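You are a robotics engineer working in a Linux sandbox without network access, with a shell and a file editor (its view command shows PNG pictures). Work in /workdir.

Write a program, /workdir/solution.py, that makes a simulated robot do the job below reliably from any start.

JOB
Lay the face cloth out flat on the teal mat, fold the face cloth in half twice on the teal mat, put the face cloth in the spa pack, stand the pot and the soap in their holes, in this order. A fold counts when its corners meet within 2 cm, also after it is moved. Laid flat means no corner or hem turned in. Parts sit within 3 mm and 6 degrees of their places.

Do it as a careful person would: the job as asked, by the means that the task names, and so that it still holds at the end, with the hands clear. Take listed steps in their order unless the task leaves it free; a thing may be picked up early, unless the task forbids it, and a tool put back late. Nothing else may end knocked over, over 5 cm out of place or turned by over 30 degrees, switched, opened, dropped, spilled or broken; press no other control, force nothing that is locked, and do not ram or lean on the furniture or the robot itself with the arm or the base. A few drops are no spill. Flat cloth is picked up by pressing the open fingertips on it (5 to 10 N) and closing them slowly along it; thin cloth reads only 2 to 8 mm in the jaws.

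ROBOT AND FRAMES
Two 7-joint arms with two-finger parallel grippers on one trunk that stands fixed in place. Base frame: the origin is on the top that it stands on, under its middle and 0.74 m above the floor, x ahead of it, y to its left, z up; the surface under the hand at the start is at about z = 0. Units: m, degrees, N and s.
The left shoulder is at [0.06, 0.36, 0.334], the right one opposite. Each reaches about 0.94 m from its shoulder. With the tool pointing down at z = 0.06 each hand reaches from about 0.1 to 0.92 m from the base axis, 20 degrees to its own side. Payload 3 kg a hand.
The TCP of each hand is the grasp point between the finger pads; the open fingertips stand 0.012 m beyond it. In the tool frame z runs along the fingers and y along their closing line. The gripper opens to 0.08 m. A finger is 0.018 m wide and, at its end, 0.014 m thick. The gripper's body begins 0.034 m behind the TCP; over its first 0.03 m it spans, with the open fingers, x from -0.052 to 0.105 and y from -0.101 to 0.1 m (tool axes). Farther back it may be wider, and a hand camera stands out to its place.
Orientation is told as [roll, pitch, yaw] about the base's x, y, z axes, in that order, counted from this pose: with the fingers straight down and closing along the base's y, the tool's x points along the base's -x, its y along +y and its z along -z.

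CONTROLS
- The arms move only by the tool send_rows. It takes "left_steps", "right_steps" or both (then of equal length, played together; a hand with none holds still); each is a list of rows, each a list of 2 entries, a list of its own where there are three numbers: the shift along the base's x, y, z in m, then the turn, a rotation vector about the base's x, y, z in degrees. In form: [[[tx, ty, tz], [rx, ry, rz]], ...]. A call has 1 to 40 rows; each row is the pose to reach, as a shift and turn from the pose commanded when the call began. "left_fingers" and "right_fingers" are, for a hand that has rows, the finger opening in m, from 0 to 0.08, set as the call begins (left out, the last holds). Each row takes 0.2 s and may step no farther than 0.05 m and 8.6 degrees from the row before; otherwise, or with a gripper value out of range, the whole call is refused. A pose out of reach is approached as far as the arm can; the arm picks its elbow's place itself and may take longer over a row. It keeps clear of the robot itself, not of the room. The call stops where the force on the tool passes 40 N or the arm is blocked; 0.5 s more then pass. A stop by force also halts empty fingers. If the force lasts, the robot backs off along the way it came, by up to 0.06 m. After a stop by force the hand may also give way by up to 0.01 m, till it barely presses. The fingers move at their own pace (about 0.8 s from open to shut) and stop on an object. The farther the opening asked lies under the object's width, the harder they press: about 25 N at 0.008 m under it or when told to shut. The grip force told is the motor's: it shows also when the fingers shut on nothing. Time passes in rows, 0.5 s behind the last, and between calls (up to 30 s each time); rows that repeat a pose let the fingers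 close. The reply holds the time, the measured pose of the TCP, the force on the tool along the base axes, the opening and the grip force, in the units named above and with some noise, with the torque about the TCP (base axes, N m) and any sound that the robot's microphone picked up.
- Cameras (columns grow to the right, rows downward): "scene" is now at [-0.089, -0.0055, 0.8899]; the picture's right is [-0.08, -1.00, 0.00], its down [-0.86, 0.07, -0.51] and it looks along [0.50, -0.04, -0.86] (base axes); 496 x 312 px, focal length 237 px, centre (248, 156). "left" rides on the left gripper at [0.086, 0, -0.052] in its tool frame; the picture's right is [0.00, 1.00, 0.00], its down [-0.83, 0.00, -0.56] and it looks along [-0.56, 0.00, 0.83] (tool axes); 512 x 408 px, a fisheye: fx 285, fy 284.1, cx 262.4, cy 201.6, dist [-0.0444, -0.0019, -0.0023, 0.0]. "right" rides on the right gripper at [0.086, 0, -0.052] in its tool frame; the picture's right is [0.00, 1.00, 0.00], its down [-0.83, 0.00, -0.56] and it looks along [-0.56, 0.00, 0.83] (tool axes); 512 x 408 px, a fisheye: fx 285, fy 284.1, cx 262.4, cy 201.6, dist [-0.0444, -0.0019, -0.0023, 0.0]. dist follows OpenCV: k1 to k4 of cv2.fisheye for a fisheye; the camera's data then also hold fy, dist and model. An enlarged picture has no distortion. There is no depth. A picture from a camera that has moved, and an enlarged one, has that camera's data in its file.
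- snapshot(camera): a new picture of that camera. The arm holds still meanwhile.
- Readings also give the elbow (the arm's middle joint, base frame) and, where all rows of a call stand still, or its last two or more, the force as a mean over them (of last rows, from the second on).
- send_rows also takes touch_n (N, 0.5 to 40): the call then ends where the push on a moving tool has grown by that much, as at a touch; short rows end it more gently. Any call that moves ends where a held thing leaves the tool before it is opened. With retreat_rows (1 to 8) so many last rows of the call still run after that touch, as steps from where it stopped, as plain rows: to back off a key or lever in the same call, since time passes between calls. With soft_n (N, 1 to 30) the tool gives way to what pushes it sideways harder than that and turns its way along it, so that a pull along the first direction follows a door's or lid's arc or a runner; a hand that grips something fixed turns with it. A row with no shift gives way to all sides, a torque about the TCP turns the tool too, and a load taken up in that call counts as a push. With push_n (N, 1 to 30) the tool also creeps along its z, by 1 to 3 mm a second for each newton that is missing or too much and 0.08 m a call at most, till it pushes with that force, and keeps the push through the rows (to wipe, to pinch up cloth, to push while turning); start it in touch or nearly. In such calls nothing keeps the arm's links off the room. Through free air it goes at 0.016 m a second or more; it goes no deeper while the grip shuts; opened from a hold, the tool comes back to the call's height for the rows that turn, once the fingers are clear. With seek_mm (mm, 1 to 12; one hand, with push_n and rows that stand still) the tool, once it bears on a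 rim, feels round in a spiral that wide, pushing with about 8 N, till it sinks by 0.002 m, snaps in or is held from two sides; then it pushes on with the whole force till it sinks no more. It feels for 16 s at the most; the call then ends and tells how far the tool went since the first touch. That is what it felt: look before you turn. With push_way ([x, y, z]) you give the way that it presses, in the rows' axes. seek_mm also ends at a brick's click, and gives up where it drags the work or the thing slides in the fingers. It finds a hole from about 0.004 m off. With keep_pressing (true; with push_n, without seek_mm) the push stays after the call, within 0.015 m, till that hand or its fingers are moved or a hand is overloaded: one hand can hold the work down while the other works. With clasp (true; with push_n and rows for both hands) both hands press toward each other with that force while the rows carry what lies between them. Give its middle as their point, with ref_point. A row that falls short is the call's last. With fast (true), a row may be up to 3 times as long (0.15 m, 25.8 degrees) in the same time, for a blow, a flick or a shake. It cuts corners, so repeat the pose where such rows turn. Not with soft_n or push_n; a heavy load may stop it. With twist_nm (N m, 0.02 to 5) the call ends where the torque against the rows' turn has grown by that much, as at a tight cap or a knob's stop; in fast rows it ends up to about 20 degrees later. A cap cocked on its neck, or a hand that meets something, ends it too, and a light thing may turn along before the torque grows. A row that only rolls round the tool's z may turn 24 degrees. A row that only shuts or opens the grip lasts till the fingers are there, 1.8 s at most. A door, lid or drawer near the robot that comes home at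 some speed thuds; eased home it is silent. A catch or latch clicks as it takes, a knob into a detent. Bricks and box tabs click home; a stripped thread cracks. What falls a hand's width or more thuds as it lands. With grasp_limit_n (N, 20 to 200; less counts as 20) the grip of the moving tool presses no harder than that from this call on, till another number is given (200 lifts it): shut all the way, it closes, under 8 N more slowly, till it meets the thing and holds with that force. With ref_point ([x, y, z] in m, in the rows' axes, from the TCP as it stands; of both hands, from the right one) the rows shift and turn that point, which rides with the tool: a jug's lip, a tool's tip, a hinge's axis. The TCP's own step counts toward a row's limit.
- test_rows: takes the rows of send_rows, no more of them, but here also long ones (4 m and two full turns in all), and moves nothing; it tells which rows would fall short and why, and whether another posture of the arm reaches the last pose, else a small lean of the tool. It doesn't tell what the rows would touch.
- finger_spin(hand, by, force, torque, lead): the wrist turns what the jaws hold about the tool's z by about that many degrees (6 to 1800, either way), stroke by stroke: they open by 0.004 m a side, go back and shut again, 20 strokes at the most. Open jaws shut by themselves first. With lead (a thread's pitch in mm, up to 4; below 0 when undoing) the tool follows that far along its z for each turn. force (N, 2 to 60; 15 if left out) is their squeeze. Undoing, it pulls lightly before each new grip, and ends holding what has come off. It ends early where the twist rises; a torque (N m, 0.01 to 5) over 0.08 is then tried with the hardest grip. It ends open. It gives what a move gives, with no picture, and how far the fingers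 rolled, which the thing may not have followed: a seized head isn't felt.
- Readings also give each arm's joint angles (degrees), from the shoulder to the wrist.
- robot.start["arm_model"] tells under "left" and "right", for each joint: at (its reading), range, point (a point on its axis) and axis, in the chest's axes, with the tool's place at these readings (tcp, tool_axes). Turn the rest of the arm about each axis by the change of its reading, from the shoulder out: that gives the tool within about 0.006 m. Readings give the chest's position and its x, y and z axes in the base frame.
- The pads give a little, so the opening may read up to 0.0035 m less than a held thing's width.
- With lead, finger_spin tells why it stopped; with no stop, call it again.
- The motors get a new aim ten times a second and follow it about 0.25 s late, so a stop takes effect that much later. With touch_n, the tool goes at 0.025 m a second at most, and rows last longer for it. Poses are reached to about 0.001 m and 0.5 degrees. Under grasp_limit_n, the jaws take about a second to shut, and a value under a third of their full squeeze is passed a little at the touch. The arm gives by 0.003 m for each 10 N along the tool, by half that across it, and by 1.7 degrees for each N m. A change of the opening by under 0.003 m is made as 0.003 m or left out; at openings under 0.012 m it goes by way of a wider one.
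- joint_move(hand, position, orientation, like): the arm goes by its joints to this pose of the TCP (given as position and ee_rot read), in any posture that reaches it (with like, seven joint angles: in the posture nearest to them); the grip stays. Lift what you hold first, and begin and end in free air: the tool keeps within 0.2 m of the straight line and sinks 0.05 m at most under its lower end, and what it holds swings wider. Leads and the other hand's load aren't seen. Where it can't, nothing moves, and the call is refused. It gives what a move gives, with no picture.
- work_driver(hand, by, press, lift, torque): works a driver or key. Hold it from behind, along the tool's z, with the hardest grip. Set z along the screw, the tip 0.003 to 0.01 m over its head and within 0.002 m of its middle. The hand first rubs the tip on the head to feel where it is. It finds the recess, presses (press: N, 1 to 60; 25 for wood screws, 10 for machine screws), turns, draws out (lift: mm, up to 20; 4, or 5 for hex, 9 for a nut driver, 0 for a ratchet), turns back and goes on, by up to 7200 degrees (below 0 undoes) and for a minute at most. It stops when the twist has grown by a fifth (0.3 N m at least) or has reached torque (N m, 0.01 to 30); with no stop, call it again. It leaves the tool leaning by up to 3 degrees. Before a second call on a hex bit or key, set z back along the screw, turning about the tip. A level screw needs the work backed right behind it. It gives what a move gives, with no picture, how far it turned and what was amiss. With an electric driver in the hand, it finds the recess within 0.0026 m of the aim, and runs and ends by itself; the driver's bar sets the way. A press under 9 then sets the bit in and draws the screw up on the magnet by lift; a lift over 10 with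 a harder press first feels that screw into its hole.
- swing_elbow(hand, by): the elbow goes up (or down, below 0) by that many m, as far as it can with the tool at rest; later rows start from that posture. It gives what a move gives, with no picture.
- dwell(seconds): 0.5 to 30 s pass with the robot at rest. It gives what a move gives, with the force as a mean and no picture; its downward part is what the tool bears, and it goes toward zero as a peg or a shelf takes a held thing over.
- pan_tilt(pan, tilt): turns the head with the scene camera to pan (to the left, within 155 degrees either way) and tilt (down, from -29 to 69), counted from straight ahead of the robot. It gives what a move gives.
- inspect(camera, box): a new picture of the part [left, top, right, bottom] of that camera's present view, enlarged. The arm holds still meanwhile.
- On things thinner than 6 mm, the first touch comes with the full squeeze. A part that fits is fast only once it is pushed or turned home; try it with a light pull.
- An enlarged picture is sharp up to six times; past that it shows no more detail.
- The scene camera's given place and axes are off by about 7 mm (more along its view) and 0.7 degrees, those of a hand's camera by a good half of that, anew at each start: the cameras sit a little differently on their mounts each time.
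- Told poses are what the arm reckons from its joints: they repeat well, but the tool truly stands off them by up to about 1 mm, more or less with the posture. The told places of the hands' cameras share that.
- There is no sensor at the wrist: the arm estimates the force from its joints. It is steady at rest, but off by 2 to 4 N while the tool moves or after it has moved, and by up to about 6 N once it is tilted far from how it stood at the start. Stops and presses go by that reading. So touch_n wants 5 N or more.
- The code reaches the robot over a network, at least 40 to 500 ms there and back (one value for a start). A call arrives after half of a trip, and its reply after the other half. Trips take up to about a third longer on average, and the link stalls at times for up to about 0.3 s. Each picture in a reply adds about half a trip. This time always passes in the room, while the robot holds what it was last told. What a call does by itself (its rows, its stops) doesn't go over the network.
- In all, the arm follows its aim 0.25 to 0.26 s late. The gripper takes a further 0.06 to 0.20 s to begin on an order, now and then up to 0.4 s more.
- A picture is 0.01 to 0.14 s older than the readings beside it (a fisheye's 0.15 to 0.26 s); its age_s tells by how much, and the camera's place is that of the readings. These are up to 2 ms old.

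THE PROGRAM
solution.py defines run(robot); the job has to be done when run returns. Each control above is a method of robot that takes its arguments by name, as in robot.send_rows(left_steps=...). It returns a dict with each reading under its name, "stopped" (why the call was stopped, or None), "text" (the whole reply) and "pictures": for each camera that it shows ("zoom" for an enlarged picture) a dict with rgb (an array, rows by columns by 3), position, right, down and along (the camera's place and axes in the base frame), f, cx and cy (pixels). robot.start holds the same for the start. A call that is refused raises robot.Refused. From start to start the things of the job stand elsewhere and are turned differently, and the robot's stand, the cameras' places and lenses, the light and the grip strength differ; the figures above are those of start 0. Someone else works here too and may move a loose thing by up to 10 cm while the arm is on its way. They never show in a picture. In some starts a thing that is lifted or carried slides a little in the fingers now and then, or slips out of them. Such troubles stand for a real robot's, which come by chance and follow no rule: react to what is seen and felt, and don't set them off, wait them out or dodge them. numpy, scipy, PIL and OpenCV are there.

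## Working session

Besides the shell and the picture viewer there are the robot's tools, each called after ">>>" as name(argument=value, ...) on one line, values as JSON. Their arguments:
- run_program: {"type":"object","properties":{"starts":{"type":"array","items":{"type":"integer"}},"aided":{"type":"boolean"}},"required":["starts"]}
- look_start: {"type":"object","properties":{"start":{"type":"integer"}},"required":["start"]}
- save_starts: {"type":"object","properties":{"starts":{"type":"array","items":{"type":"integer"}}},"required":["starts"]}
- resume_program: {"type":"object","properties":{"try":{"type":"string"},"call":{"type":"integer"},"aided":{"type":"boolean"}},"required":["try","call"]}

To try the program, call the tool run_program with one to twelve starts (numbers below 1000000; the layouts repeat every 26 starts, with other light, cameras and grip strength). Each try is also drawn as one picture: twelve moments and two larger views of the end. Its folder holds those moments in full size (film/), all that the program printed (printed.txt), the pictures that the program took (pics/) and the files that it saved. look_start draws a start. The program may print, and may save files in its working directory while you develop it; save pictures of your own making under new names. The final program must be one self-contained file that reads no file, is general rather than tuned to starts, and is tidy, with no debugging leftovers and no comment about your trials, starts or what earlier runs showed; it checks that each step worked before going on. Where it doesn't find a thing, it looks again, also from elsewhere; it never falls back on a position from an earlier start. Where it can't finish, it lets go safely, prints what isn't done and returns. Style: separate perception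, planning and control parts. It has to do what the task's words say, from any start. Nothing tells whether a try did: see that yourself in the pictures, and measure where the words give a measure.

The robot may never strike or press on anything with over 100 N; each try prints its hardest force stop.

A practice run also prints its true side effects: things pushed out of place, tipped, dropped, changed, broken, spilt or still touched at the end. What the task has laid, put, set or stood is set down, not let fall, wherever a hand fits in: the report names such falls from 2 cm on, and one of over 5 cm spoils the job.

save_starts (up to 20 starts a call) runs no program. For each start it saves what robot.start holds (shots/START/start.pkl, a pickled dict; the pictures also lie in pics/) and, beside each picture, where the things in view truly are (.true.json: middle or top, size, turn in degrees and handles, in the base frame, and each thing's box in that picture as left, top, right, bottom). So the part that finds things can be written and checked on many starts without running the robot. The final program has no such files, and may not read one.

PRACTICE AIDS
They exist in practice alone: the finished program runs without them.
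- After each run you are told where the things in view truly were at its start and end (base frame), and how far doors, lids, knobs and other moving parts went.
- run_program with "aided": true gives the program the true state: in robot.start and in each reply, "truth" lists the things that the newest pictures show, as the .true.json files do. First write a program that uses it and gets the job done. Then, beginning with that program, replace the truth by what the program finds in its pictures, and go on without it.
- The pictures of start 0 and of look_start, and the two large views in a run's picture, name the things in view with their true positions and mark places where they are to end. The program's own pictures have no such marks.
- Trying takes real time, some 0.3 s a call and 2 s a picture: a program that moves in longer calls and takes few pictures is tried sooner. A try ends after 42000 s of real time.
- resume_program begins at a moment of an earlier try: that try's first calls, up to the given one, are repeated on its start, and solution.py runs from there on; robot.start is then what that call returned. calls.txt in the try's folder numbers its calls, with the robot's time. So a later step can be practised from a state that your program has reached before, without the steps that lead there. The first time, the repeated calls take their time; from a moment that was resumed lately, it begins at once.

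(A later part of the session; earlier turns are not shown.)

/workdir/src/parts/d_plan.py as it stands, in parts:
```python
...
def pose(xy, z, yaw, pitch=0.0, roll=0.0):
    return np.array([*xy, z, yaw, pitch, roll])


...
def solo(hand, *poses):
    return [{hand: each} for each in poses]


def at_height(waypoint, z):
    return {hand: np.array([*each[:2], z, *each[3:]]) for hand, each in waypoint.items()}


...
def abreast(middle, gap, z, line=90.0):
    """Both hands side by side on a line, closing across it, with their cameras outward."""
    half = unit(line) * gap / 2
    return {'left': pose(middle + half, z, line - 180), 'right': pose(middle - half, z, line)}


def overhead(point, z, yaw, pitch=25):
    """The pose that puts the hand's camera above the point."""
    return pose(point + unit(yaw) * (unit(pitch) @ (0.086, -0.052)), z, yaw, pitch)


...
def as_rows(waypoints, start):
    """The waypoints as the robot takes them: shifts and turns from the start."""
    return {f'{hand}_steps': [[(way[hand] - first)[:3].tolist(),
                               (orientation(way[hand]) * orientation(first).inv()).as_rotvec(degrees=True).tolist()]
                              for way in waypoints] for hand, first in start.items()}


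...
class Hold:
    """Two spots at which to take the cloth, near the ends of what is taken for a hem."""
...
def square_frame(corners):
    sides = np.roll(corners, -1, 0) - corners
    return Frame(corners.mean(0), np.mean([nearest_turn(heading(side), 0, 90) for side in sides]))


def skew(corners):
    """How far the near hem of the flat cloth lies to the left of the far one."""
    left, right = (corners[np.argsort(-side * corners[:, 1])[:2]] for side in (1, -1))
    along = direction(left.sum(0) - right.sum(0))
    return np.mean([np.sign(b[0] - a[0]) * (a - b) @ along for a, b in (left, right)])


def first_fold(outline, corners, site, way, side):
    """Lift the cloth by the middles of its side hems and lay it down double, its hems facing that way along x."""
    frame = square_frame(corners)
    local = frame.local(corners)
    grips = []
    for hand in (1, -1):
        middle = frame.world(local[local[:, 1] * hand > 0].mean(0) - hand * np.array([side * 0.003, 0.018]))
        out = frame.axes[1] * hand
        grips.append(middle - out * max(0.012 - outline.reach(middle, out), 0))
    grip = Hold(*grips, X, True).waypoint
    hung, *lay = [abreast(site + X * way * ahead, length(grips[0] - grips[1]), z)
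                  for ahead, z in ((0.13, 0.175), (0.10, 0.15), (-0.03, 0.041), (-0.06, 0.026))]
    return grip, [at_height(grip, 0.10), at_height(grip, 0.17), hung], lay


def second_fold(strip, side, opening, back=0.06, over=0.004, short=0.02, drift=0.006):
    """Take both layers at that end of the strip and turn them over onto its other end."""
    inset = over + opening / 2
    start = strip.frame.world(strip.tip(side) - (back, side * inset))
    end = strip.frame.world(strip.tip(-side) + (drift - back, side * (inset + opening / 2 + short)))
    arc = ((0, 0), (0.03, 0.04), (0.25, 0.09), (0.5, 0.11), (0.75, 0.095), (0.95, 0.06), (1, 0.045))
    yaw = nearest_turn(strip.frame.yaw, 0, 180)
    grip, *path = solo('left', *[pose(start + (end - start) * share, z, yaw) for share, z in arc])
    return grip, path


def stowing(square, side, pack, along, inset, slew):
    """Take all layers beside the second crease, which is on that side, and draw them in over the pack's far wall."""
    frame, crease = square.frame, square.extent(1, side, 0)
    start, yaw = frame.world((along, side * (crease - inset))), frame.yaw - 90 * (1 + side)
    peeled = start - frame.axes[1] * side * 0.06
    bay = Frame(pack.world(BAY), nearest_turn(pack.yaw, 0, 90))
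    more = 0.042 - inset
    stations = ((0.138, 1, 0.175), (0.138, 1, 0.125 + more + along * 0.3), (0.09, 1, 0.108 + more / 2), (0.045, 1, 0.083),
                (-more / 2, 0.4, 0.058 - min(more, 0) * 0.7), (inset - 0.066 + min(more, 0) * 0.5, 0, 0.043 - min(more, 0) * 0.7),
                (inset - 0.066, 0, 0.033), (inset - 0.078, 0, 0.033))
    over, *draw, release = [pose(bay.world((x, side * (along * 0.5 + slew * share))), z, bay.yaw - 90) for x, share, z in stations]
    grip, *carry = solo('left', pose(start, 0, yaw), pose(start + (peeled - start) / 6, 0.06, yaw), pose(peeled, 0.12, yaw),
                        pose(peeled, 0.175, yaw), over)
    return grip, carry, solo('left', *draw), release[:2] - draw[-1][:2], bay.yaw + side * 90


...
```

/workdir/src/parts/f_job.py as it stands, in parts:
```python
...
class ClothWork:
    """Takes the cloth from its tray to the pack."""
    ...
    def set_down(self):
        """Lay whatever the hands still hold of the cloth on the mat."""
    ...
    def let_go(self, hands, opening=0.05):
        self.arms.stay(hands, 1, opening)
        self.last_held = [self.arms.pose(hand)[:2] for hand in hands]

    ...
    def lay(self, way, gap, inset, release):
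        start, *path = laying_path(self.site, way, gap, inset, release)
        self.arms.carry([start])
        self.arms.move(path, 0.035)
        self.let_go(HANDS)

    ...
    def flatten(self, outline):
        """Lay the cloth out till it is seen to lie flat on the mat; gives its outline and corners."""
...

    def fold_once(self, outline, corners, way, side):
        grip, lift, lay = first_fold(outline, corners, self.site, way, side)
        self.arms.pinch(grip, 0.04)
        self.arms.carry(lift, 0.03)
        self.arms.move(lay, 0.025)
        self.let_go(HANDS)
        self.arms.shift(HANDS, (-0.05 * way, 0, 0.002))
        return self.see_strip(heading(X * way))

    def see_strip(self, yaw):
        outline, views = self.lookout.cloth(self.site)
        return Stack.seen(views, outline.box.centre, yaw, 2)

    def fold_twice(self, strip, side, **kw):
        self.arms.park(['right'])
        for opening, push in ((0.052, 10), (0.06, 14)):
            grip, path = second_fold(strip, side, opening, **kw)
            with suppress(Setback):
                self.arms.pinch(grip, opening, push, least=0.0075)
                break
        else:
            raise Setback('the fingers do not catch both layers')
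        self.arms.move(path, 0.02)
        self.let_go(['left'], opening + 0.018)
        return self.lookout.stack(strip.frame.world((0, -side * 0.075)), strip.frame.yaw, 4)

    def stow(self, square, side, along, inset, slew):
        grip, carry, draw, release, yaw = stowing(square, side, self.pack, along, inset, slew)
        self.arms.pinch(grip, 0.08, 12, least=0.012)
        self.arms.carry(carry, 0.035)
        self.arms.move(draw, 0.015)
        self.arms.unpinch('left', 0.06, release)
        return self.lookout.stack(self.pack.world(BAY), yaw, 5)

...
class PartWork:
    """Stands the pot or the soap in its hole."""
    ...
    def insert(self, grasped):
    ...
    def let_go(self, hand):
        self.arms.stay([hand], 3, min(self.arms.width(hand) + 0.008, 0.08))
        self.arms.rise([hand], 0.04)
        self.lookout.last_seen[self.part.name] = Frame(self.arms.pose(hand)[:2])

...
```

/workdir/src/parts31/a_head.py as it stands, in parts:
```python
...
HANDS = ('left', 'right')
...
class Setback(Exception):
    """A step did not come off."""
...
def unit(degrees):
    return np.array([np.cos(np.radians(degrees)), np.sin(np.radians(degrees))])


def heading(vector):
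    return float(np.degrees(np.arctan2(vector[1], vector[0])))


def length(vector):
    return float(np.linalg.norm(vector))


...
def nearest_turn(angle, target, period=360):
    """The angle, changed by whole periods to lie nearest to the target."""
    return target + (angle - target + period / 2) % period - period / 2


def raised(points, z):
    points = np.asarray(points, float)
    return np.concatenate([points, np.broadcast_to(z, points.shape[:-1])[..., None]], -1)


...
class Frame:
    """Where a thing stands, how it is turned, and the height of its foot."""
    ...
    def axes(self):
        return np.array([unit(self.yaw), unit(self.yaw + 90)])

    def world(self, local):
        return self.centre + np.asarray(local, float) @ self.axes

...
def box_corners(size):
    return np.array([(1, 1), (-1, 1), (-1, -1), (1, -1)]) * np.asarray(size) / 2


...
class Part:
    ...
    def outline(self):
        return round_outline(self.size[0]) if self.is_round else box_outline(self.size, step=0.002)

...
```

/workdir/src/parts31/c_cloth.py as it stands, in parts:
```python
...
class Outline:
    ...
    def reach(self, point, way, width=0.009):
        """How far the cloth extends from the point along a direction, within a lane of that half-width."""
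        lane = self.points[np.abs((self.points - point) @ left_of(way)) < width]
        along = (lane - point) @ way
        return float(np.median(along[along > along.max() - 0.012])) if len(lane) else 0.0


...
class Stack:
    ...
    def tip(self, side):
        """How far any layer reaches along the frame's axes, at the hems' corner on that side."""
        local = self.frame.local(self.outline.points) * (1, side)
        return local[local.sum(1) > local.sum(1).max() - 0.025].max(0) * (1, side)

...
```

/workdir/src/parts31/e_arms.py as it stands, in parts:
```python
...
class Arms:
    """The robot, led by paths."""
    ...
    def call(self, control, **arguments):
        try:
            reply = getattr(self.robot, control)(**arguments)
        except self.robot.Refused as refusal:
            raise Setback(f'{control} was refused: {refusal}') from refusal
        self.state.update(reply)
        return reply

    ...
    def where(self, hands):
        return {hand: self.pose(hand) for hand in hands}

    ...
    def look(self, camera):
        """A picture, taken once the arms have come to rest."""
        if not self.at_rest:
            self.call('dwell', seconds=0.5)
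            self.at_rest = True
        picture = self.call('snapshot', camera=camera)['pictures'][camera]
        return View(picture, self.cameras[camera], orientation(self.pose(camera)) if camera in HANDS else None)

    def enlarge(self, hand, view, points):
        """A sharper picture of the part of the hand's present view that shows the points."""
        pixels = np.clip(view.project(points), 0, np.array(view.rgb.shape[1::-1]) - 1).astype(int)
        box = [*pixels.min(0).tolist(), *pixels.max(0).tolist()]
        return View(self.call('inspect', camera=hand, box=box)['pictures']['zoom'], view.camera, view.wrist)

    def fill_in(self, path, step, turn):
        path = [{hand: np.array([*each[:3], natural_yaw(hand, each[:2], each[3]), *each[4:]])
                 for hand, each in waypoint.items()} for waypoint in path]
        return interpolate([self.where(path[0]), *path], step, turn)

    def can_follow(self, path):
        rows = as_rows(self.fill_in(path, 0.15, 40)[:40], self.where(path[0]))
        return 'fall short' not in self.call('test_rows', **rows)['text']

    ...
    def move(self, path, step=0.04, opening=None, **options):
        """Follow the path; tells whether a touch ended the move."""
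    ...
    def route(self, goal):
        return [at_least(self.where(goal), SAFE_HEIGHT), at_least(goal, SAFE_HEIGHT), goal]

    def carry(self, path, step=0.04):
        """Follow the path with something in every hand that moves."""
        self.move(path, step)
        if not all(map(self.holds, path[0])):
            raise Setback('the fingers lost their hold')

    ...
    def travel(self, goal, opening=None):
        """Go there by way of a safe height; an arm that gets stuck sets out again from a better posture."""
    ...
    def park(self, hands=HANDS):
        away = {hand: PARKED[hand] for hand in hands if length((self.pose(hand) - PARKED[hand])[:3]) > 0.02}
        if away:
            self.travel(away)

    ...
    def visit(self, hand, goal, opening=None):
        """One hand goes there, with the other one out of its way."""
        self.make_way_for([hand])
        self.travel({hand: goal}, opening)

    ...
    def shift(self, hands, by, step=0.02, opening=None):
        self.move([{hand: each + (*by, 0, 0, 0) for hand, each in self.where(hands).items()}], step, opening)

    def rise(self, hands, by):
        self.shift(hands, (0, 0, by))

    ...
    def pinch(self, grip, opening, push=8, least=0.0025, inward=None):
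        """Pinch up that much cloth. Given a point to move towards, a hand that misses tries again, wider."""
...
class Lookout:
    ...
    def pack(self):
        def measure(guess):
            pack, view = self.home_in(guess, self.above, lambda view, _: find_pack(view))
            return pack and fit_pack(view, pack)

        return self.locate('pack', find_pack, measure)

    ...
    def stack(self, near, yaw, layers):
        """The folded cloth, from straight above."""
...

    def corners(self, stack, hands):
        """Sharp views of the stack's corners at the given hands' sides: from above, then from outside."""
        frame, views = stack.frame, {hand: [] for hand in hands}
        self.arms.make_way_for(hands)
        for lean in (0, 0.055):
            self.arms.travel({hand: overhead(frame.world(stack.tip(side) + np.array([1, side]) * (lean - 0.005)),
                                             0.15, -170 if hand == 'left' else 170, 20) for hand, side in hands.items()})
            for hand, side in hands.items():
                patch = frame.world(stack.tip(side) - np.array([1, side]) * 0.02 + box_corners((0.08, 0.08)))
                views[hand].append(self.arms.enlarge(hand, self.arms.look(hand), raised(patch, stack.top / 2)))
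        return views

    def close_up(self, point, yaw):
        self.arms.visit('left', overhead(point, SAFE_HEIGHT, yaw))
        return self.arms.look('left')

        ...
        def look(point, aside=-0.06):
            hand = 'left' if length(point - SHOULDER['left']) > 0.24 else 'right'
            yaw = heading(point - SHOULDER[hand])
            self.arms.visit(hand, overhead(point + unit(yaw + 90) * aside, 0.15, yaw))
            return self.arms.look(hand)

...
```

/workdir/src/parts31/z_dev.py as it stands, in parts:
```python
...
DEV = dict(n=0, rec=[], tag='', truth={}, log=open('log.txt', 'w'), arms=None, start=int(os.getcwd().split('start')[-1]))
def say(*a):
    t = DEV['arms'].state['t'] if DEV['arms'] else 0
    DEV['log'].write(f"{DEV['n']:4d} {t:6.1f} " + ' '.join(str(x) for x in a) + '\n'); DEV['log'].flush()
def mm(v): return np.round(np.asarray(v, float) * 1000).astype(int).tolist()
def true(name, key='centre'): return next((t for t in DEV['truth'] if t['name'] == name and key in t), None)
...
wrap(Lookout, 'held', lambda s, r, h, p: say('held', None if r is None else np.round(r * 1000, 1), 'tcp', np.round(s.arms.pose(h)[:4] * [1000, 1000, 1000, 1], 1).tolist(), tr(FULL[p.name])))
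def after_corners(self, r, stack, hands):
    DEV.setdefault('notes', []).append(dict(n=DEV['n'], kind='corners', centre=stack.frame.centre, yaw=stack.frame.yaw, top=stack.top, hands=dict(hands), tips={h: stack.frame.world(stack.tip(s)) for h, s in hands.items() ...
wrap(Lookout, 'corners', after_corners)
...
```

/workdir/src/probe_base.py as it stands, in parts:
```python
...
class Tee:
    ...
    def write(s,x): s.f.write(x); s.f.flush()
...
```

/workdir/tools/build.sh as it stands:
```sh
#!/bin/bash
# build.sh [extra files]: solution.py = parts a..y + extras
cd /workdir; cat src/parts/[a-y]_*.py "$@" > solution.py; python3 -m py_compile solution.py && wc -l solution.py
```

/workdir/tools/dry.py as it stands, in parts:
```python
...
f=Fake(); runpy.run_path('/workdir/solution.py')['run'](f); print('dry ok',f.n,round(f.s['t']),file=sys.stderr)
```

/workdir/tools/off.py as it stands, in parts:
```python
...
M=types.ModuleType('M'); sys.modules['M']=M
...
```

```bash
cd /workdir; cp -r src/parts src/parts32; python3 - <<'EOF'
import re
p='src/parts/d_plan.py'; s=open(p).read()
a=s.index('def first_fold('); b=s.index('def second_fold(')
s=s[:a]+'''def crease_grips(outline, corners, way, side, bias=0.003):
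    """Both hands at the middles of the flat cloth's side hems."""
    frame = square_frame(corners)
    local = frame.local(corners)
    grips = []
    for hand in (1, -1):
        middle = frame.world(local[local[:, 1] * hand > 0].mean(0) - hand * np.array([side * bias, 0.018]))
        out = frame.axes[1] * hand
        grips.append(middle - out * max(0.012 - outline.reach(middle, out), 0))
    return Hold(*grips, X, True).waypoint


def doubling_path(site, way, side, gap, slant, drag=0.025):
    """Lay the cloth down as it hangs double, its hems facing that way along x.

    It comes down at a slant, which leaves the lower layer longer at that side: the second fold uses this up.
    """
    ahead = unit(heading(X * way) - side * slant)
    ends = site - X * way * 0.06 + np.outer((1, -1), Y) * gap / 2
    lags = (ends @ ahead).max() - ends @ ahead
    path = []
    for stage in sorted({0.165, 0.14, 0.03, 0, 0.03 - lags.max(), -lags.max()}, reverse=True):
        hanging = np.maximum(stage + lags, 0)
        left, right = ends + np.outer(hanging + np.interp(stage, (0.03, 0.165), (0, drag)), ahead)
        heights, line = np.maximum(hanging + 0.011, 0.026 + hanging / 2), heading(left - right)
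        path.append({'left': pose(left, heights[0], line - 180), 'right': pose(right, heights[1], line)})
    return path


'''+s[b:]
s=s.replace('''def stowing(square''','''def smoothing_path(strip, side):
    """Open fingers stroke the turned half towards its end, which may have curled back."""
    yaw = nearest_turn(strip.frame.yaw + 90, -90, 180)
    start, end = (strip.frame.world(strip.tip(-side) + (-0.04, side * back)) for back in (0.10, 0.01))
    return solo('left', pose(start, 0.075, yaw), pose(start, 0.035, yaw), pose(end, 0.035, yaw), pose(end, 0.075, yaw))


def stowing(square''')
open(p,'w').write(s)
p='src/parts/f_job.py'; s=open(p).read()
a=s.index('    def fold_once('); b=s.index('    def see_strip(')
s=s[:a]+'''    def fold_once(self, outline, corners, way, side, slant):
        grip = crease_grips(outline, corners, way, side)
        self.arms.pinch(grip, 0.04)
        hung, *lay = doubling_path(self.site, way, side, length((grip['left'] - grip['right'])[:2]), slant)
        self.arms.carry([at_height(grip, 0.10), at_height(grip, 0.17), hung], 0.03)
        self.arms.move(lay, 0.025)
        self.let_go(HANDS)
        self.arms.shift(HANDS, (-0.05 * way, 0, 0.002))
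        return self.see_strip(heading(X * way))

'''+s[b:]
s=s.replace('''        self.let_go(['left'], opening + 0.018)
''','''        self.let_go(['left'], opening + 0.018)
        self.smooth(strip, side)
''')
s=s.replace('''    def stow(self, square''','''    def smooth(self, strip, side):
        above, down, along, up = smoothing_path(strip, side)
        self.arms.travel(above)
        self.arms.move([down], 0.012, 0.04)
        self.arms.move([along], 0.006)
        self.arms.move([up])

    def stow(self, square''')
open(p,'w').write(s)
p='src/parts/e_arms.py'; s=open(p).read()
a=s.index('    def corners(self'); b=s.index('    def close_up(')
s=s[:a]+'''    def corners(self, stack, side):
        """Sharp views of the stack's corner on that side: from above, then from outside."""
        frame, outward, views = stack.frame, np.array([1, side]), []
        patch = raised(frame.world(stack.tip(side) - outward * 0.02 + box_corners((0.08, 0.08))), stack.top / 2)
        for lean in ((0, 0), (0.06, 0.06), (0.085, -0.02), (-0.02, 0.085)):
            place = frame.world(stack.tip(side) + outward * (np.array(lean) - 0.005))
            self.arms.visit('left', overhead(place, 0.15, -170 if place[0] > 0.5 else -30, 20))
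            views.append(self.arms.enlarge('left', self.arms.look('left'), patch))
        return views

'''+s[b:]
open(p,'w').write(s)
p='src/parts/z_dev.py'; s=open(p).read()
s=s.replace('def after_corners(self, r, stack, hands):\n','def after_corners(self, r, stack, side):\n    hands = {"left": side}\n').replace("kind='corners',","kind='corners', count=len(r),")
open(p,'w').write(s)
EOF
cat > src/xcommon.py <<'EOF'


# ---- experiment helpers ----
def own():
    t = true('face cloth')
    if not t: raise Setback('no truth')
    return np.array(t['own_corners'])
def offsets(frame, side):
    q = own()[DEV['layers']]; d = (q[:, :2] - q[1, :2]) @ frame.axes.T * (1, -side)
    return q, d, max(length(a - b) for a in d for b in d)
def log_square(tag, frame, side):
    q, d, S = offsets(frame, side)
    say('LAY %-7s top %2d at %s x %s u %s z %s S %d' % (tag, true('face cloth')['top_z'] * 1000, mm(frame.local(q[1, :2]) * (1, -side)), mm(d[:, 0]), mm(d[:, 1]), mm(q[:, 2]), round(S * 1000)))
    return S
def log_strip(tag, frame, side):
    br, tr, tl, bl = own()[DEV['order']][:, :2]; M = frame.axes; e = {1: M @ (bl - tl), -1: M @ (br - tr)}
    say('STR %-22s %s top %2d side %d bottom %s moving %s still %s' % (tag, ''.join(map(str, DEV['order'])), true('face cloth')['top_z'] * 1000, side, mm(frame.local((bl + br) / 2) * (1, side)), mm(e[side] * (1, side)), mm(e[-side] * (1, side))))
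    return e[side] * (1, side), e[-side] * (1, side)
def note_class(way):
    c = own(); d = (c[:, :2] - c[:, :2].mean(0)) * way; f = lambda a, b: int(np.argmax(d @ (a, b)))
    order = DEV['order'] = [f(-1, -1), f(1, -1), f(1, 1), f(-1, 1)]; name = ''.join(map(str, order))
    return name, (1 if name in ('1230', '3012', '3210', '1032') else -1), skew(c[:, :2])
EOF
cat > src/x33.py <<'EOF'


# ---- experiment 33 ----
ClothWork.LAYS = 7
def x_carry_out(self):
    k, A, LO = min(DEV['start'] % 26, 11), self.arms, self.lookout; way = -1
    try:
        flat = self.flatten(None)
        name, side, sk = note_class(way); say('VAR fold1', name, 'skew seen', mm(skew(flat[1])), 'true', mm(sk))
        grip = crease_grips(*flat, way, side); A.pinch(grip, 0.04); gap = length((grip['left'] - grip['right'])[:2])
        A.carry([at_height(grip, 0.10), at_height(grip, 0.17)], 0.03)
        pool = [(0, 0, .025), (15, 0, .025), (25, 0, .025), (35, 0, .025), (0, -.015, .025), (0, .006, .025), (25, 0, .06), (-20, 0, .025), (0, 0, .08), (25, 0, -.01)]
        variants = [pool[(k * 3 + i) % 10] for i in range(5)] + [((15, 25, 35)[k % 3], 0, .025)]
        frame = Frame(self.site, heading(X * way))
        for i, (slant, more, drag) in enumerate(variants):
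            hung, *lay = doubling_path(self.site, way, side, gap + more, slant, drag)
            if not A.can_follow([hung] + lay):
                say('VAR unreachable', slant, more, drag)
                hung, *lay = doubling_path(self.site, way, side, gap, min(slant, 15), 0.0); slant, more, drag = min(slant, 15), 0, 0.0
            A.carry([hung], 0.03); A.look('scene'); A.move(lay, 0.025); A.look('scene')
            log_strip('held %d g%d d%d' % (slant, more * 1000, drag * 1000), frame, side)
            if i < 5: A.carry([at_height(lay[-1], 0.05), abreast(self.site, gap, 0.175)], 0.03)
        self.let_go(HANDS); A.shift(HANDS, (-0.05 * way, 0, 0.002)); strip = self.see_strip(heading(X * way))
        log_strip('final', strip.frame, side); DEV['layers'] = DEV['order'][::side]
        square = self.fold_twice(strip, side, short=0.024); log_square('turned', square.frame, side)
        self.pack = LO.pack(); square = LO.stack(square.frame.centre, square.frame.yaw, 4)
        LO.corners(square, -side)
        if log_square('ready', square.frame, side) < 0.04:
            square = self.stow(square, side, 0.015, 0.038, 0); log_square('stowed', square.frame, side); LO.corners(square, -side)
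    except Setback:
        self.set_down()
_smooth = ClothWork.smooth
def smooth(self, strip, side):
    self.arms.rise(['left'], 0.05); self.arms.look('left'); log_square('let go', strip.frame, side); _smooth(self, strip, side)
ClothWork.smooth = smooth
ClothWork.carry_out = x_carry_out
PartWork.carry_out = lambda self: None
ClothWork.restore_tray = lambda self: None
EOF
tools/build.sh src/parts/z_dev.py src/xcommon.py src/x33.py; python3 tools/dry.py 1; grep -v "gather\|carried" /tmp/dry_start1/log.txt | cut -c1-160 | tail -32
python3 - <<'EOF'
import sys; sys.path.insert(0,'/workdir/tools')
from off import *
np.set_printoptions(precision=3,suppress=True,linewidth=150)
for w in M.doubling_path(np.array([.5,0]),-1,1,.264,25): print(w['left'][:4],w['right'][:4],np.linalg.norm((w['left']-w['right'])[:3]).round(3))
EOF
```

```text
1832 solution.py
  44   55.2 stretched 286
  51   62.6 cloth area 0.756 corners [([614, -155], 88), ([614, 144], 91), ([386, 144], 89), ([386, -155], 88)]  TRUE open 1.00 top 20 sides [300, 300, 300, 300
  51   62.6 >> lay_again
  56   68.4 pinch l [407, 128, 15] w4.0 g20 r [407, -139, 15] w4.0 g20
  64   79.3 cloth area 0.983 corners [([358, -159], 91), ([653, -149], 92), ([643, 149], 93), ([346, 139], 90)] flat TRUE open 1.00 top 20 sides [300, 300, 300,
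  64   79.3 RES flat TRUE open 1.00 top 20 sides [300, 300, 300, 300] mid [500, -5]
  64   79.3 VAR fold1 2301 skew seen 0 true 0
  68   85.1 pinch l [498, 126, 15] w4.0 g20 r [502, -136, 15] w4.0 g20
  76   94.6 STR held 35 g0 d25         2301 top 20 side -1 bottom [-150, -5] moving [-300, 0] still [-300, 0]
  84  101.1 STR held 0 g-15 d25        2301 top 20 side -1 bottom [-150, -5] moving [-300, 0] still [-300, 0]
  92  107.6 STR held 0 g6 d25          2301 top 20 side -1 bottom [-150, -5] moving [-300, 0] still [-300, 0]
 100  116.9 STR held 25 g0 d60         2301 top 20 side -1 bottom [-150, -5] moving [-300, 0] still [-300, 0]
 108  125.4 STR held -20 g0 d25        2301 top 20 side -1 bottom [-150, -5] moving [-300, 0] still [-300, 0]
 116  134.3 STR held 25 g0 d25         2301 top 20 side -1 bottom [-150, -5] moving [-300, 0] still [-300, 0]
 122  138.6 cloth area 0.496 corners [([589, -157], 88), ([589, 146], 92), ([441, 145], 91), ([442, -156], 90)]  TRUE open 0.50 top 20 c0-c3 [0, -300, 0] c1-c2 
 122  138.6 RES fold1 size [304, 147] area 0.493 ledge x+ 0 y- 0 y+ 0 w [146, 146] TRUE open 0.50 top 20 c0-c3 [0, -300, 0] c1-c2 [0, -300, 0]
 122  138.6 STR final                  2301 top 20 side -1 bottom [-80, -2] moving [-10, -2] still [-10, -2]
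 122  138.6 >> fold_twice
 127  148.3 pinch l [502, 117, 15] w9.0 g20
 132  154.4 LAY let go  top 20 at [-70, 145] x [-10, 0, 0, -10] u [0, 0, 0, 20] z [5, 5, 5, 5] S 22
 139  167.5 stack 4 size [160, 154] area 0.271 ledge x+ 0 y- 0 y+ 0 TRUE open 0.28 top 20 x [-5, 5, 5, -5] y [5, 5, -15, 5] z [5, 5, 5, 5] SPREAD 22
 140  167.5 RES fold2 size [160, 154] area 0.271 ledge x+ 0 y- 0 y+ 0 TRUE open 0.28 top 20 x [-5, 5, 5, -5] y [5, 5, -15, 5] z [5, 5, 5, 5] SPREAD 22
 140  167.5 LAY turned  top 20 at [-70, 70] x [-10, 0, 0, -10] u [0, 0, 0, 20] z [5, 5, 5, 5] S 22
 143  172.6 pack [567.1, 345.0] 90.0 z0.0 
 146  177.7 stack 4 size [160, 154] area 0.271 ledge x+ 0 y- 0 y+ 0 TRUE open 0.28 top 20 x [-5, 5, 5, -5] y [5, 5, -15, 5] z [5, 5, 5, 5] SPREAD 22
 163  185.7 LAY ready   top 20 at [-70, 70] x [-10, 0, 0, -10] u [0, 0, 0, 20] z [5, 5, 5, 5] S 22
 163  185.7 >> stow
 167  194.9 pinch l [500, -39, 15] w16.0 g20
 175  211.1 stack 5 size [156, 152] area 0.262 ledge x+ 0 y- 0 y+ 0 TRUE open 0.28 top 20 x [-5, 5, 5, -5] y [5, 5, -15, 5] z [5, 5, 5, 5] SPREAD 22
 176  211.1 RES stow size [156, 152] area 0.262 ledge x+ 0 y- 0 y+ 0 off [0, 0] yaw -0  TRUE open 0.28 top 20 x [-5, 5, 5, -5] y [5, 5, -15, 5] z [5, 5, 5, 5] S
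 176  211.1 LAY stowed  top 20 at [70, 70] x [0, 0, 0, 20] u [10, 0, 0, 10] z [5, 5, 5, 5] S 22
 193  221.6 END real 17 s
[   0.388    0.212    0.176 -115.   ] [ 0.287 -0.005  0.288 65.   ] 0.264
[   0.415    0.2      0.151 -115.   ] [ 0.314 -0.017  0.263 65.   ] 0.264
[   0.533    0.145    0.041 -115.   ] [ 0.432 -0.072  0.153 65.   ] 0.264
[   0.56     0.132    0.026 -115.   ] [ 0.459 -0.085  0.123 65.   ] 0.258
[  0.56    0.132   0.026 -96.175] [ 0.533 -0.119  0.041 83.825] 0.253
[  0.56    0.132   0.026 -90.   ] [ 0.56  -0.132  0.026 90.   ] 0.264dry ok 158 222
```

```bash
cd /workdir; cat > src/xt.py <<'EOF'


def run(robot):
    A = Arms(robot)
    A.travel(abreast(np.array([0.5, 0.0]), 0.264, 0.17))
    for y in (0.0, -0.10):
        for side in (1, -1):
            for slant in (15, 25, 35):
                path = doubling_path(np.array([0.5, y]), -1, side, 0.264, slant)
                rows = as_rows(A.fill_in(path, 0.15, 40)[:40], A.where(path[0]))
                print(y, side, slant, A.call('test_rows', **rows)['text'][:200].replace('\n', ' '))
    A.park(['right'])
    for place in ((0.35, 0.20), (0.33, 0.12), (0.43, 0.23), (0.35, -0.2), (0.33, -0.02), (0.35, -0.3), (0.42, 0.4), (0.68, 0.42), (0.68, 0.55), (0.45, 0.55)):
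        for yaw in (-170, -90, -30):
            print(place, yaw, A.can_follow(A.route({'left': overhead(np.array(place), 0.15, yaw, 20)})))
EOF
tools/build.sh src/xt.py
```

```text
1686 solution.py
```

>>> run_program(starts=[1])

```text
start 1: the program ran to its end; ended at 17 s after 44 calls; force stops 0; side effects: none; picture: runs/033_start1/film.png
truly, at the start (base frame, m): face cloth middle [0.292, -0.282, 0.018], its own corners [[0.208, -0.384, 0.016], [0.396, -0.355, 0.007], [0.381, -0.204, 0.007], [0.181, -0.207, 0.011]], 40% lying open; teal mat top [0.5, -0.01, 0.0], turned 90.0 degrees; spa pack top [0.567, 0.307, 0.004], turned 90.0 degrees; spa pack middle [0.567, 0.345, 0.018], turned 90.0 degrees; night cream pot middle [0.375, 0.287, 0.016], turned 88.0 degrees; boxed soap middle [0.387, 0.362, 0.014], turned 117.0 degrees
truly, at the end (base frame, m): face cloth middle [0.292, -0.282, 0.018], its own corners [[0.208, -0.384, 0.016], [0.396, -0.355, 0.007], [0.381, -0.204, 0.007], [0.181, -0.207, 0.011]], 40% lying open; teal mat top [0.5, -0.01, 0.0], turned 90.0 degrees; spa pack top [0.567, 0.307, 0.004], turned 90.0 degrees; spa pack middle [0.567, 0.345, 0.018], turned 90.0 degrees; night cream pot middle [0.375, 0.287, 0.016], turned 88.0 degrees; boxed soap middle [0.387, 0.362, 0.014], turned 117.0 degrees; face cloth tray middle [0.292, -0.28, 0.02], turned 99.0 degrees
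0.0 1 15 every row is in reach
0.0 1 25 every row is in reach
0.0 1 35 every row is in reach
0.0 -1 15 every row is in reach
0.0 -1 25 every row is in reach
0.0 -1 35 every row is in reach
-0.1 1 15 every row is in reach
-0.1 1 25 every row is in reach
-0.1 1 35 every row is in reach
-0.1 -1 15 every row is in reach
-0.1 -1 25 every row is in reach
-0.1 -1 35 left hand would fall short: row 3 (row 3: the arm would meet the other arm; short by 0.013 m and 1.0 degrees; another posture of the arm reaches the last pose)
(0.35, 0.2) -170 False
(0.35, 0.2) -90 True
(0.35, 0.2) -30 True
(0.33, 0.12) -170 True
(0.33, 0.12) -90 True
(0.33, 0.12) -30 True
(0.43, 0.23) -170 True
(0.43, 0.23) -90 True
(0.43, 0.23) -30 True
(0.35, -0.2) -170 True
(0.35, -0.2) -90 True
(0.35, -0.2) -30 True
(0.33, -0.02) -170 True
(0.33, -0.02) -90 True
(0.33, -0.02) -30 True
(0.35, -0.3) -170 False
(0.35, -0.3) -90 False
(0.35, -0.3) -30 False
(0.42, 0.4) -170 False
(0.42, 0.4) -90 True
(0.42, 0.4) -30 True
(0.68, 0.42) -170 True
(0.68, 0.42) -90 True
(0.68, 0.42) -30 True
(0.68, 0.55) -170 True
(0.68, 0.55) -90 True
(0.68, 0.55) -30 True
(0.45, 0.55) -170 True
(0.45, 0.55) -90 True
(0.45, 0.55) -30 True
```

```bash
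cd /workdir; sed -i 's/-170 if place\[0\] > 0.5 else -30/-90/' src/parts/e_arms.py; tools/build.sh src/parts/z_dev.py src/xcommon.py src/x33.py; python3 tools/dry.py 1
```

```text
1832 solution.py
dry ok 158 218
```

>>> run_program(starts=[130,131,132,133,134,135,136,137,138,139,140,142], aided=true)

```text
start 130: the program ran to its end; ended at 347 s after 210 calls; force stops 0; side effects: none; picture: runs/034_start130/film.png
truly, at the start (base frame, m): face cloth middle [0.298, -0.378, 0.018], its own corners [[0.174, -0.421, 0.016], [0.349, -0.494, 0.007], [0.415, -0.358, 0.007], [0.242, -0.256, 0.011]], 40% lying open; teal mat top [0.5, -0.11, 0.0], turned 90.0 degrees; spa pack top [0.576, 0.206, 0.004], turned 85.0 degrees; spa pack middle [0.579, 0.244, 0.018], turned 85.0 degrees; night cream pot middle [0.403, 0.186, 0.016], turned 102.0 degrees; boxed soap middle [0.375, 0.302, 0.014], turned 14.0 degrees; face cloth tray middle [0.3, -0.377, 0.02], turned 67.0 degrees
truly, at the end (base frame, m): face cloth middle [0.569, 0.202, 0.019], its own corners [[0.634, 0.271, 0.007], [0.658, 0.269, 0.01], [0.637, 0.277, 0.02], [0.624, 0.259, 0.007]], 27% lying open; teal mat top [0.5, -0.11, 0.0], turned 90.0 degrees; spa pack top [0.576, 0.206, 0.004], turned 85.0 degrees; spa pack middle [0.579, 0.244, 0.018], turned 85.0 degrees; night cream pot middle [0.403, 0.186, 0.016], turned 102.0 degrees; boxed soap middle [0.375, 0.302, 0.014], turned 14.0 degrees; face cloth tray middle [0.292, -0.407, 0.02], turned 68.0 degrees

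start 131: the program ran to its end; ended at 357 s after 222 calls; force stops 0; side effects: none; picture: runs/034_start131/film.png
truly, at the start (base frame, m): face cloth middle [0.292, -0.282, 0.018], its own corners [[0.208, -0.384, 0.016], [0.396, -0.355, 0.007], [0.381, -0.204, 0.007], [0.181, -0.207, 0.011]], 40% lying open; teal mat top [0.5, -0.01, 0.0], turned 90.0 degrees; spa pack top [0.567, 0.307, 0.004], turned 90.0 degrees; spa pack middle [0.567, 0.345, 0.018], turned 90.0 degrees; night cream pot middle [0.375, 0.287, 0.016], turned 88.0 degrees; boxed soap middle [0.387, 0.362, 0.014], turned 117.0 degrees; face cloth tray middle [0.292, -0.28, 0.02], turned 99.0 degrees
truly, at the end (base frame, m): face cloth middle [0.569, 0.296, 0.018], its own corners [[0.641, 0.379, 0.007], [0.626, 0.38, 0.016], [0.614, 0.376, 0.019], [0.642, 0.334, 0.007]], 27% lying open; teal mat top [0.5, -0.01, 0.0], turned 90.0 degrees; spa pack top [0.567, 0.307, 0.004], turned 90.0 degrees; spa pack middle [0.567, 0.345, 0.018], turned 90.0 degrees; night cream pot middle [0.375, 0.287, 0.016], turned 88.0 degrees; boxed soap middle [0.387, 0.362, 0.014], turned 117.0 degrees; face cloth tray middle [0.297, -0.301, 0.02], turned 99.0 degrees

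start 132: the program ran to its end; ended at 354 s after 219 calls; force stops 0; side effects: spa tray was pushed out of place; picture: runs/034_start132/film.png
truly, at the start (base frame, m): face cloth middle [0.415, -0.277, 0.018], its own corners [[0.288, -0.312, 0.016], [0.457, -0.396, 0.007], [0.533, -0.265, 0.007], [0.367, -0.152, 0.011]], 40% lying open; teal mat top [0.5, -0.06, 0.0], turned 90.0 degrees; spa pack top [0.544, 0.489, 0.004], turned -81.0 degrees; spa pack middle [0.551, 0.452, 0.018], turned -81.0 degrees; night cream pot middle [0.418, 0.243, 0.016], turned 101.0 degrees; boxed soap middle [0.347, 0.32, 0.014], turned -52.0 degrees; face cloth tray middle [0.416, -0.276, 0.02], turned 64.0 degrees
truly, at the end (base frame, m): face cloth middle [0.545, 0.484, 0.018], its own corners [[0.595, 0.578, 0.007], [0.602, 0.569, 0.016], [0.589, 0.566, 0.024], [0.583, 0.563, 0.007]], 27% lying open; teal mat top [0.5, -0.06, 0.0], turned 90.0 degrees; spa pack top [0.544, 0.489, 0.004], turned -81.0 degrees; spa pack middle [0.551, 0.452, 0.018], turned -81.0 degrees; night cream pot middle [0.418, 0.243, 0.016], turned 101.0 degrees; boxed soap middle [0.347, 0.32, 0.014], turned -52.0 degrees; face cloth tray middle [0.385, -0.366, 0.02], turned 63.0 degrees

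start 133: the program ran to its end; ended at 432 s after 218 calls; force stops 0; side effects: spa tray was pushed out of place; picture: runs/034_start133/film.png
truly, at the start (base frame, m): face cloth middle [0.413, -0.247, 0.018], its own corners [[0.392, -0.378, 0.016], [0.54, -0.259, 0.007], [0.452, -0.136, 0.007], [0.28, -0.239, 0.011]], 40% lying open; teal mat top [0.5, -0.01, 0.0], turned 90.0 degrees; spa pack top [0.577, 0.306, 0.004], turned 87.0 degrees; spa pack middle [0.579, 0.344, 0.018], turned 87.0 degrees; night cream pot middle [0.401, 0.279, 0.016], turned 80.0 degrees; boxed soap middle [0.369, 0.351, 0.014], turned 114.0 degrees; face cloth tray middle [0.413, -0.246, 0.02], turned 129.0 degrees
truly, at the end (base frame, m): face cloth middle [0.57, 0.31, 0.02], its own corners [[0.633, 0.223, 0.007], [0.625, 0.237, 0.007], [0.614, 0.231, 0.025], [0.631, 0.229, 0.019]], 24% lying open; teal mat top [0.5, -0.01, 0.0], turned 90.0 degrees; spa pack top [0.577, 0.306, 0.004], turned 87.0 degrees; spa pack middle [0.579, 0.344, 0.018], turned 87.0 degrees; night cream pot middle [0.401, 0.279, 0.016], turned 80.0 degrees; boxed soap middle [0.369, 0.351, 0.014], turned 114.0 degrees; face cloth tray middle [0.461, -0.321, 0.02], turned 129.0 degrees

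start 134: the program ran to its end; ended at 548 s after 269 calls; force stops 0; side effects: spa tray was pushed out of place; picture: runs/034_start134/film.png
truly, at the start (base frame, m): face cloth middle [0.322, -0.268, 0.018], its own corners [[0.191, -0.284, 0.016], [0.346, -0.393, 0.007], [0.441, -0.274, 0.007], [0.294, -0.137, 0.011]], 40% lying open; teal mat top [0.5, -0.01, 0.0], turned 90.0 degrees; spa pack top [0.575, 0.305, 0.004], turned 89.0 degrees; spa pack middle [0.576, 0.343, 0.018], turned 89.0 degrees; night cream pot middle [0.41, 0.259, 0.016], turned 104.0 degrees; boxed soap middle [0.379, 0.374, 0.014], turned -87.0 degrees; face cloth tray middle [0.324, -0.268, 0.02], turned 55.0 degrees
truly, at the end (base frame, m): face cloth middle [0.566, 0.297, 0.019], its own corners [[0.633, 0.38, 0.02], [0.635, 0.359, 0.008], [0.611, 0.376, 0.025], [0.631, 0.374, 0.026]], 25% lying open; teal mat top [0.5, -0.01, 0.0], turned 90.0 degrees; spa pack top [0.575, 0.305, 0.004], turned 89.0 degrees; spa pack middle [0.576, 0.343, 0.018], turned 89.0 degrees; night cream pot middle [0.41, 0.259, 0.016], turned 104.0 degrees; boxed soap middle [0.379, 0.374, 0.014], turned -87.0 degrees; face cloth tray middle [0.298, -0.321, 0.02], turned 55.0 degrees

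start 135: the program ran to its end; ended at 339 s after 222 calls; force stops 0; side effects: none; picture: runs/034_start135/film.png
truly, at the start (base frame, m): face cloth middle [0.379, -0.3, 0.018], its own corners [[0.293, -0.4, 0.016], [0.481, -0.376, 0.007], [0.471, -0.225, 0.007], [0.27, -0.223, 0.011]], 39% lying open; teal mat top [0.5, -0.01, 0.0], turned 90.0 degrees; spa pack top [0.577, 0.412, 0.004], turned -99.0 degrees; spa pack middle [0.571, 0.375, 0.018], turned -99.0 degrees; night cream pot middle [0.387, 0.277, 0.016], turned 86.0 degrees; boxed soap middle [0.338, 0.359, 0.014], turned -166.0 degrees; face cloth tray middle [0.38, -0.299, 0.02], turned 97.0 degrees
truly, at the end (base frame, m): face cloth middle [0.569, 0.412, 0.019], its own corners [[0.636, 0.484, 0.031], [0.652, 0.479, 0.01], [0.629, 0.483, 0.011], [0.619, 0.478, 0.007]], 25% lying open; teal mat top [0.5, -0.01, 0.0], turned 90.0 degrees; spa pack top [0.577, 0.412, 0.004], turned -99.0 degrees; spa pack middle [0.571, 0.375, 0.018], turned -99.0 degrees; night cream pot middle [0.387, 0.277, 0.016], turned 86.0 degrees; boxed soap middle [0.338, 0.359, 0.014], turned -166.0 degrees; face cloth tray middle [0.38, -0.299, 0.02], turned 97.0 degrees

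start 136: the program ran to its end; ended at 460 s after 245 calls; force stops 0; side effects: none; picture: runs/034_start136/film.png
truly, at the start (base frame, m): face cloth middle [0.281, -0.318, 0.018], its own corners [[0.19, -0.414, 0.016], [0.379, -0.398, 0.007], [0.375, -0.247, 0.007], [0.175, -0.237, 0.011]], 40% lying open; teal mat top [0.5, -0.01, 0.0], turned 90.0 degrees; spa pack top [0.559, 0.308, 0.004], turned 80.0 degrees; spa pack middle [0.565, 0.345, 0.018], turned 80.0 degrees; night cream pot middle [0.371, 0.248, 0.016], turned 94.0 degrees; boxed soap middle [0.33, 0.356, 0.014], turned 54.0 degrees
truly, at the end (base frame, m): face cloth middle [0.555, 0.301, 0.018], its own corners [[0.608, 0.384, 0.013], [0.627, 0.35, 0.007], [0.638, 0.361, 0.007], [0.626, 0.372, 0.014]], 27% lying open; teal mat top [0.5, -0.01, 0.0], turned 90.0 degrees; spa pack top [0.559, 0.308, 0.004], turned 80.0 degrees; spa pack middle [0.565, 0.345, 0.018], turned 80.0 degrees; night cream pot middle [0.371, 0.248, 0.016], turned 94.0 degrees; boxed soap middle [0.33, 0.356, 0.014], turned 54.0 degrees; face cloth tray middle [0.281, -0.316, 0.02], turned 95.0 degrees

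start 137: the program ran to its end; ended at 325 s after 198 calls; force stops 0; side effects: spa tray was pushed out of place; picture: runs/034_start137/film.png
truly, at the start (base frame, m): face cloth middle [0.47, -0.232, 0.018], its own corners [[0.422, -0.355, 0.016], [0.591, -0.27, 0.007], [0.53, -0.131, 0.007], [0.341, -0.196, 0.011]], 40% lying open; teal mat top [0.5, -0.01, 0.0], turned 90.0 degrees; spa pack top [0.579, 0.299, 0.004], turned 91.0 degrees; spa pack middle [0.578, 0.337, 0.018], turned 91.0 degrees; night cream pot middle [0.414, 0.274, 0.016], turned 92.0 degrees; boxed soap middle [0.361, 0.355, 0.014], turned 111.0 degrees; face cloth tray middle [0.47, -0.231, 0.02], turned 117.0 degrees
truly, at the end (base frame, m): face cloth middle [0.495, 0.126, 0.015], its own corners [[0.423, 0.198, 0.003], [0.417, 0.154, 0.037], [0.424, 0.131, 0.026], [0.434, 0.186, 0.003]], 24% lying open; teal mat top [0.5, -0.01, 0.0], turned 90.0 degrees; spa pack top [0.579, 0.299, 0.004], turned 91.0 degrees; spa pack middle [0.578, 0.337, 0.018], turned 91.0 degrees; night cream pot middle [0.414, 0.274, 0.016], turned 92.0 degrees; boxed soap middle [0.361, 0.355, 0.014], turned 111.0 degrees; face cloth tray middle [0.51, -0.324, 0.02], turned 117.0 degrees

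start 138: the program ran to its end; ended at 219 s after 140 calls; force stops 0; side effects: none; picture: runs/034_start138/film.png
truly, at the start (base frame, m): face cloth middle [0.409, -0.317, 0.018], its own corners [[0.302, -0.393, 0.016], [0.49, -0.415, 0.007], [0.516, -0.266, 0.007], [0.322, -0.216, 0.011]], 40% lying open; teal mat top [0.5, -0.01, 0.0], turned 90.0 degrees; spa pack top [0.564, 0.307, 0.004], turned 88.0 degrees; spa pack middle [0.565, 0.345, 0.018], turned 88.0 degrees; night cream pot middle [0.408, 0.263, 0.016], turned 96.0 degrees; boxed soap middle [0.386, 0.364, 0.014], turned -144.0 degrees; face cloth tray middle [0.41, -0.316, 0.02], turned 83.0 degrees
truly, at the end (base frame, m): face cloth middle [0.506, -0.02, 0.007], its own corners [[0.431, 0.131, 0.003], [0.429, -0.145, 0.011], [0.438, -0.164, 0.007], [0.434, 0.115, 0.003]], 52% lying open; teal mat top [0.5, -0.01, 0.0], turned 90.0 degrees; spa pack top [0.564, 0.307, 0.004], turned 88.0 degrees; spa pack middle [0.565, 0.345, 0.018], turned 88.0 degrees; night cream pot middle [0.408, 0.263, 0.016], turned 96.0 degrees; boxed soap middle [0.386, 0.364, 0.014], turned -144.0 degrees; face cloth tray middle [0.41, -0.316, 0.02], turned 83.0 degrees

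start 139: the program ran to its end; ended at 350 s after 215 calls; force stops 0; side effects: spa tray was pushed out of place; picture: runs/034_start139/film.png
truly, at the start (base frame, m): face cloth middle [0.339, -0.247, 0.018], its own corners [[0.259, -0.352, 0.016], [0.445, -0.317, 0.007], [0.426, -0.167, 0.007], [0.226, -0.177, 0.011]], 40% lying open; teal mat top [0.5, -0.01, 0.0], turned 90.0 degrees; spa pack top [0.577, 0.302, 0.004], turned 93.0 degrees; spa pack middle [0.575, 0.34, 0.018], turned 93.0 degrees; night cream pot middle [0.405, 0.259, 0.016], turned 93.0 degrees; boxed soap middle [0.331, 0.392, 0.014], turned -48.0 degrees; face cloth tray middle [0.34, -0.246, 0.02], turned 101.0 degrees
truly, at the end (base frame, m): face cloth middle [0.57, 0.292, 0.018], its own corners [[0.646, 0.368, 0.007], [0.645, 0.363, 0.017], [0.633, 0.36, 0.024], [0.638, 0.342, 0.007]], 26% lying open; teal mat top [0.5, -0.01, 0.0], turned 90.0 degrees; spa pack top [0.577, 0.302, 0.004], turned 93.0 degrees; spa pack middle [0.575, 0.34, 0.018], turned 93.0 degrees; night cream pot middle [0.405, 0.259, 0.016], turned 93.0 degrees; boxed soap middle [0.331, 0.392, 0.014], turned -48.0 degrees; face cloth tray middle [0.354, -0.312, 0.02], turned 100.0 degrees

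start 140: the program ran to its end; ended at 281 s after 182 calls; force stops 0; side effects: none; picture: runs/034_start140/film.png
truly, at the start (base frame, m): face cloth middle [0.335, -0.284, 0.018], its own corners [[0.204, -0.298, 0.016], [0.357, -0.409, 0.007], [0.453, -0.292, 0.007], [0.309, -0.153, 0.011]], 40% lying open; teal mat top [0.5, -0.01, 0.0], turned 90.0 degrees; spa pack top [0.56, 0.305, 0.004], turned 86.0 degrees; spa pack middle [0.562, 0.343, 0.018], turned 86.0 degrees; night cream pot middle [0.395, 0.258, 0.016], turned 79.0 degrees; boxed soap middle [0.355, 0.358, 0.014], turned -21.0 degrees; face cloth tray middle [0.337, -0.284, 0.02], turned 54.0 degrees
truly, at the end (base frame, m): face cloth middle [0.495, 0.123, 0.015], its own corners [[0.423, 0.197, 0.003], [0.422, 0.186, 0.051], [0.422, 0.132, 0.029], [0.435, 0.186, 0.003]], 24% lying open; teal mat top [0.5, -0.01, 0.0], turned 90.0 degrees; spa pack top [0.56, 0.305, 0.004], turned 86.0 degrees; spa pack middle [0.562, 0.343, 0.018], turned 86.0 degrees; night cream pot middle [0.395, 0.258, 0.016], turned 79.0 degrees; boxed soap middle [0.355, 0.358, 0.014], turned -21.0 degrees; face cloth tray middle [0.316, -0.325, 0.02], turned 55.0 degrees

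start 142: the program ran to its end; ended at 339 s after 214 calls; force stops 0; side effects: spa tray was pushed out of place; picture: runs/034_start142/film.png
truly, at the start (base frame, m): face cloth middle [0.36, -0.246, 0.018], its own corners [[0.232, -0.279, 0.016], [0.4, -0.366, 0.007], [0.478, -0.236, 0.007], [0.314, -0.12, 0.011]], 40% lying open; teal mat top [0.5, -0.01, 0.0], turned 90.0 degrees; spa pack top [0.584, 0.3, 0.004], turned 94.0 degrees; spa pack middle [0.582, 0.338, 0.018], turned 94.0 degrees; night cream pot middle [0.381, 0.288, 0.016], turned 117.0 degrees; boxed soap middle [0.33, 0.363, 0.014], turned 68.0 degrees; face cloth tray middle [0.361, -0.245, 0.02], turned 63.0 degrees
truly, at the end (base frame, m): face cloth middle [0.584, 0.291, 0.019], its own corners [[0.631, 0.378, 0.007], [0.668, 0.367, 0.01], [0.633, 0.372, 0.025], [0.642, 0.362, 0.007]], 28% lying open; teal mat top [0.5, -0.01, 0.0], turned 90.0 degrees; spa pack top [0.584, 0.3, 0.004], turned 94.0 degrees; spa pack middle [0.582, 0.338, 0.018], turned 94.0 degrees; night cream pot middle [0.381, 0.288, 0.016], turned 117.0 degrees; boxed soap middle [0.33, 0.363, 0.014], turned 68.0 degrees; face cloth tray middle [0.334, -0.324, 0.02], turned 63.0 degrees
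```

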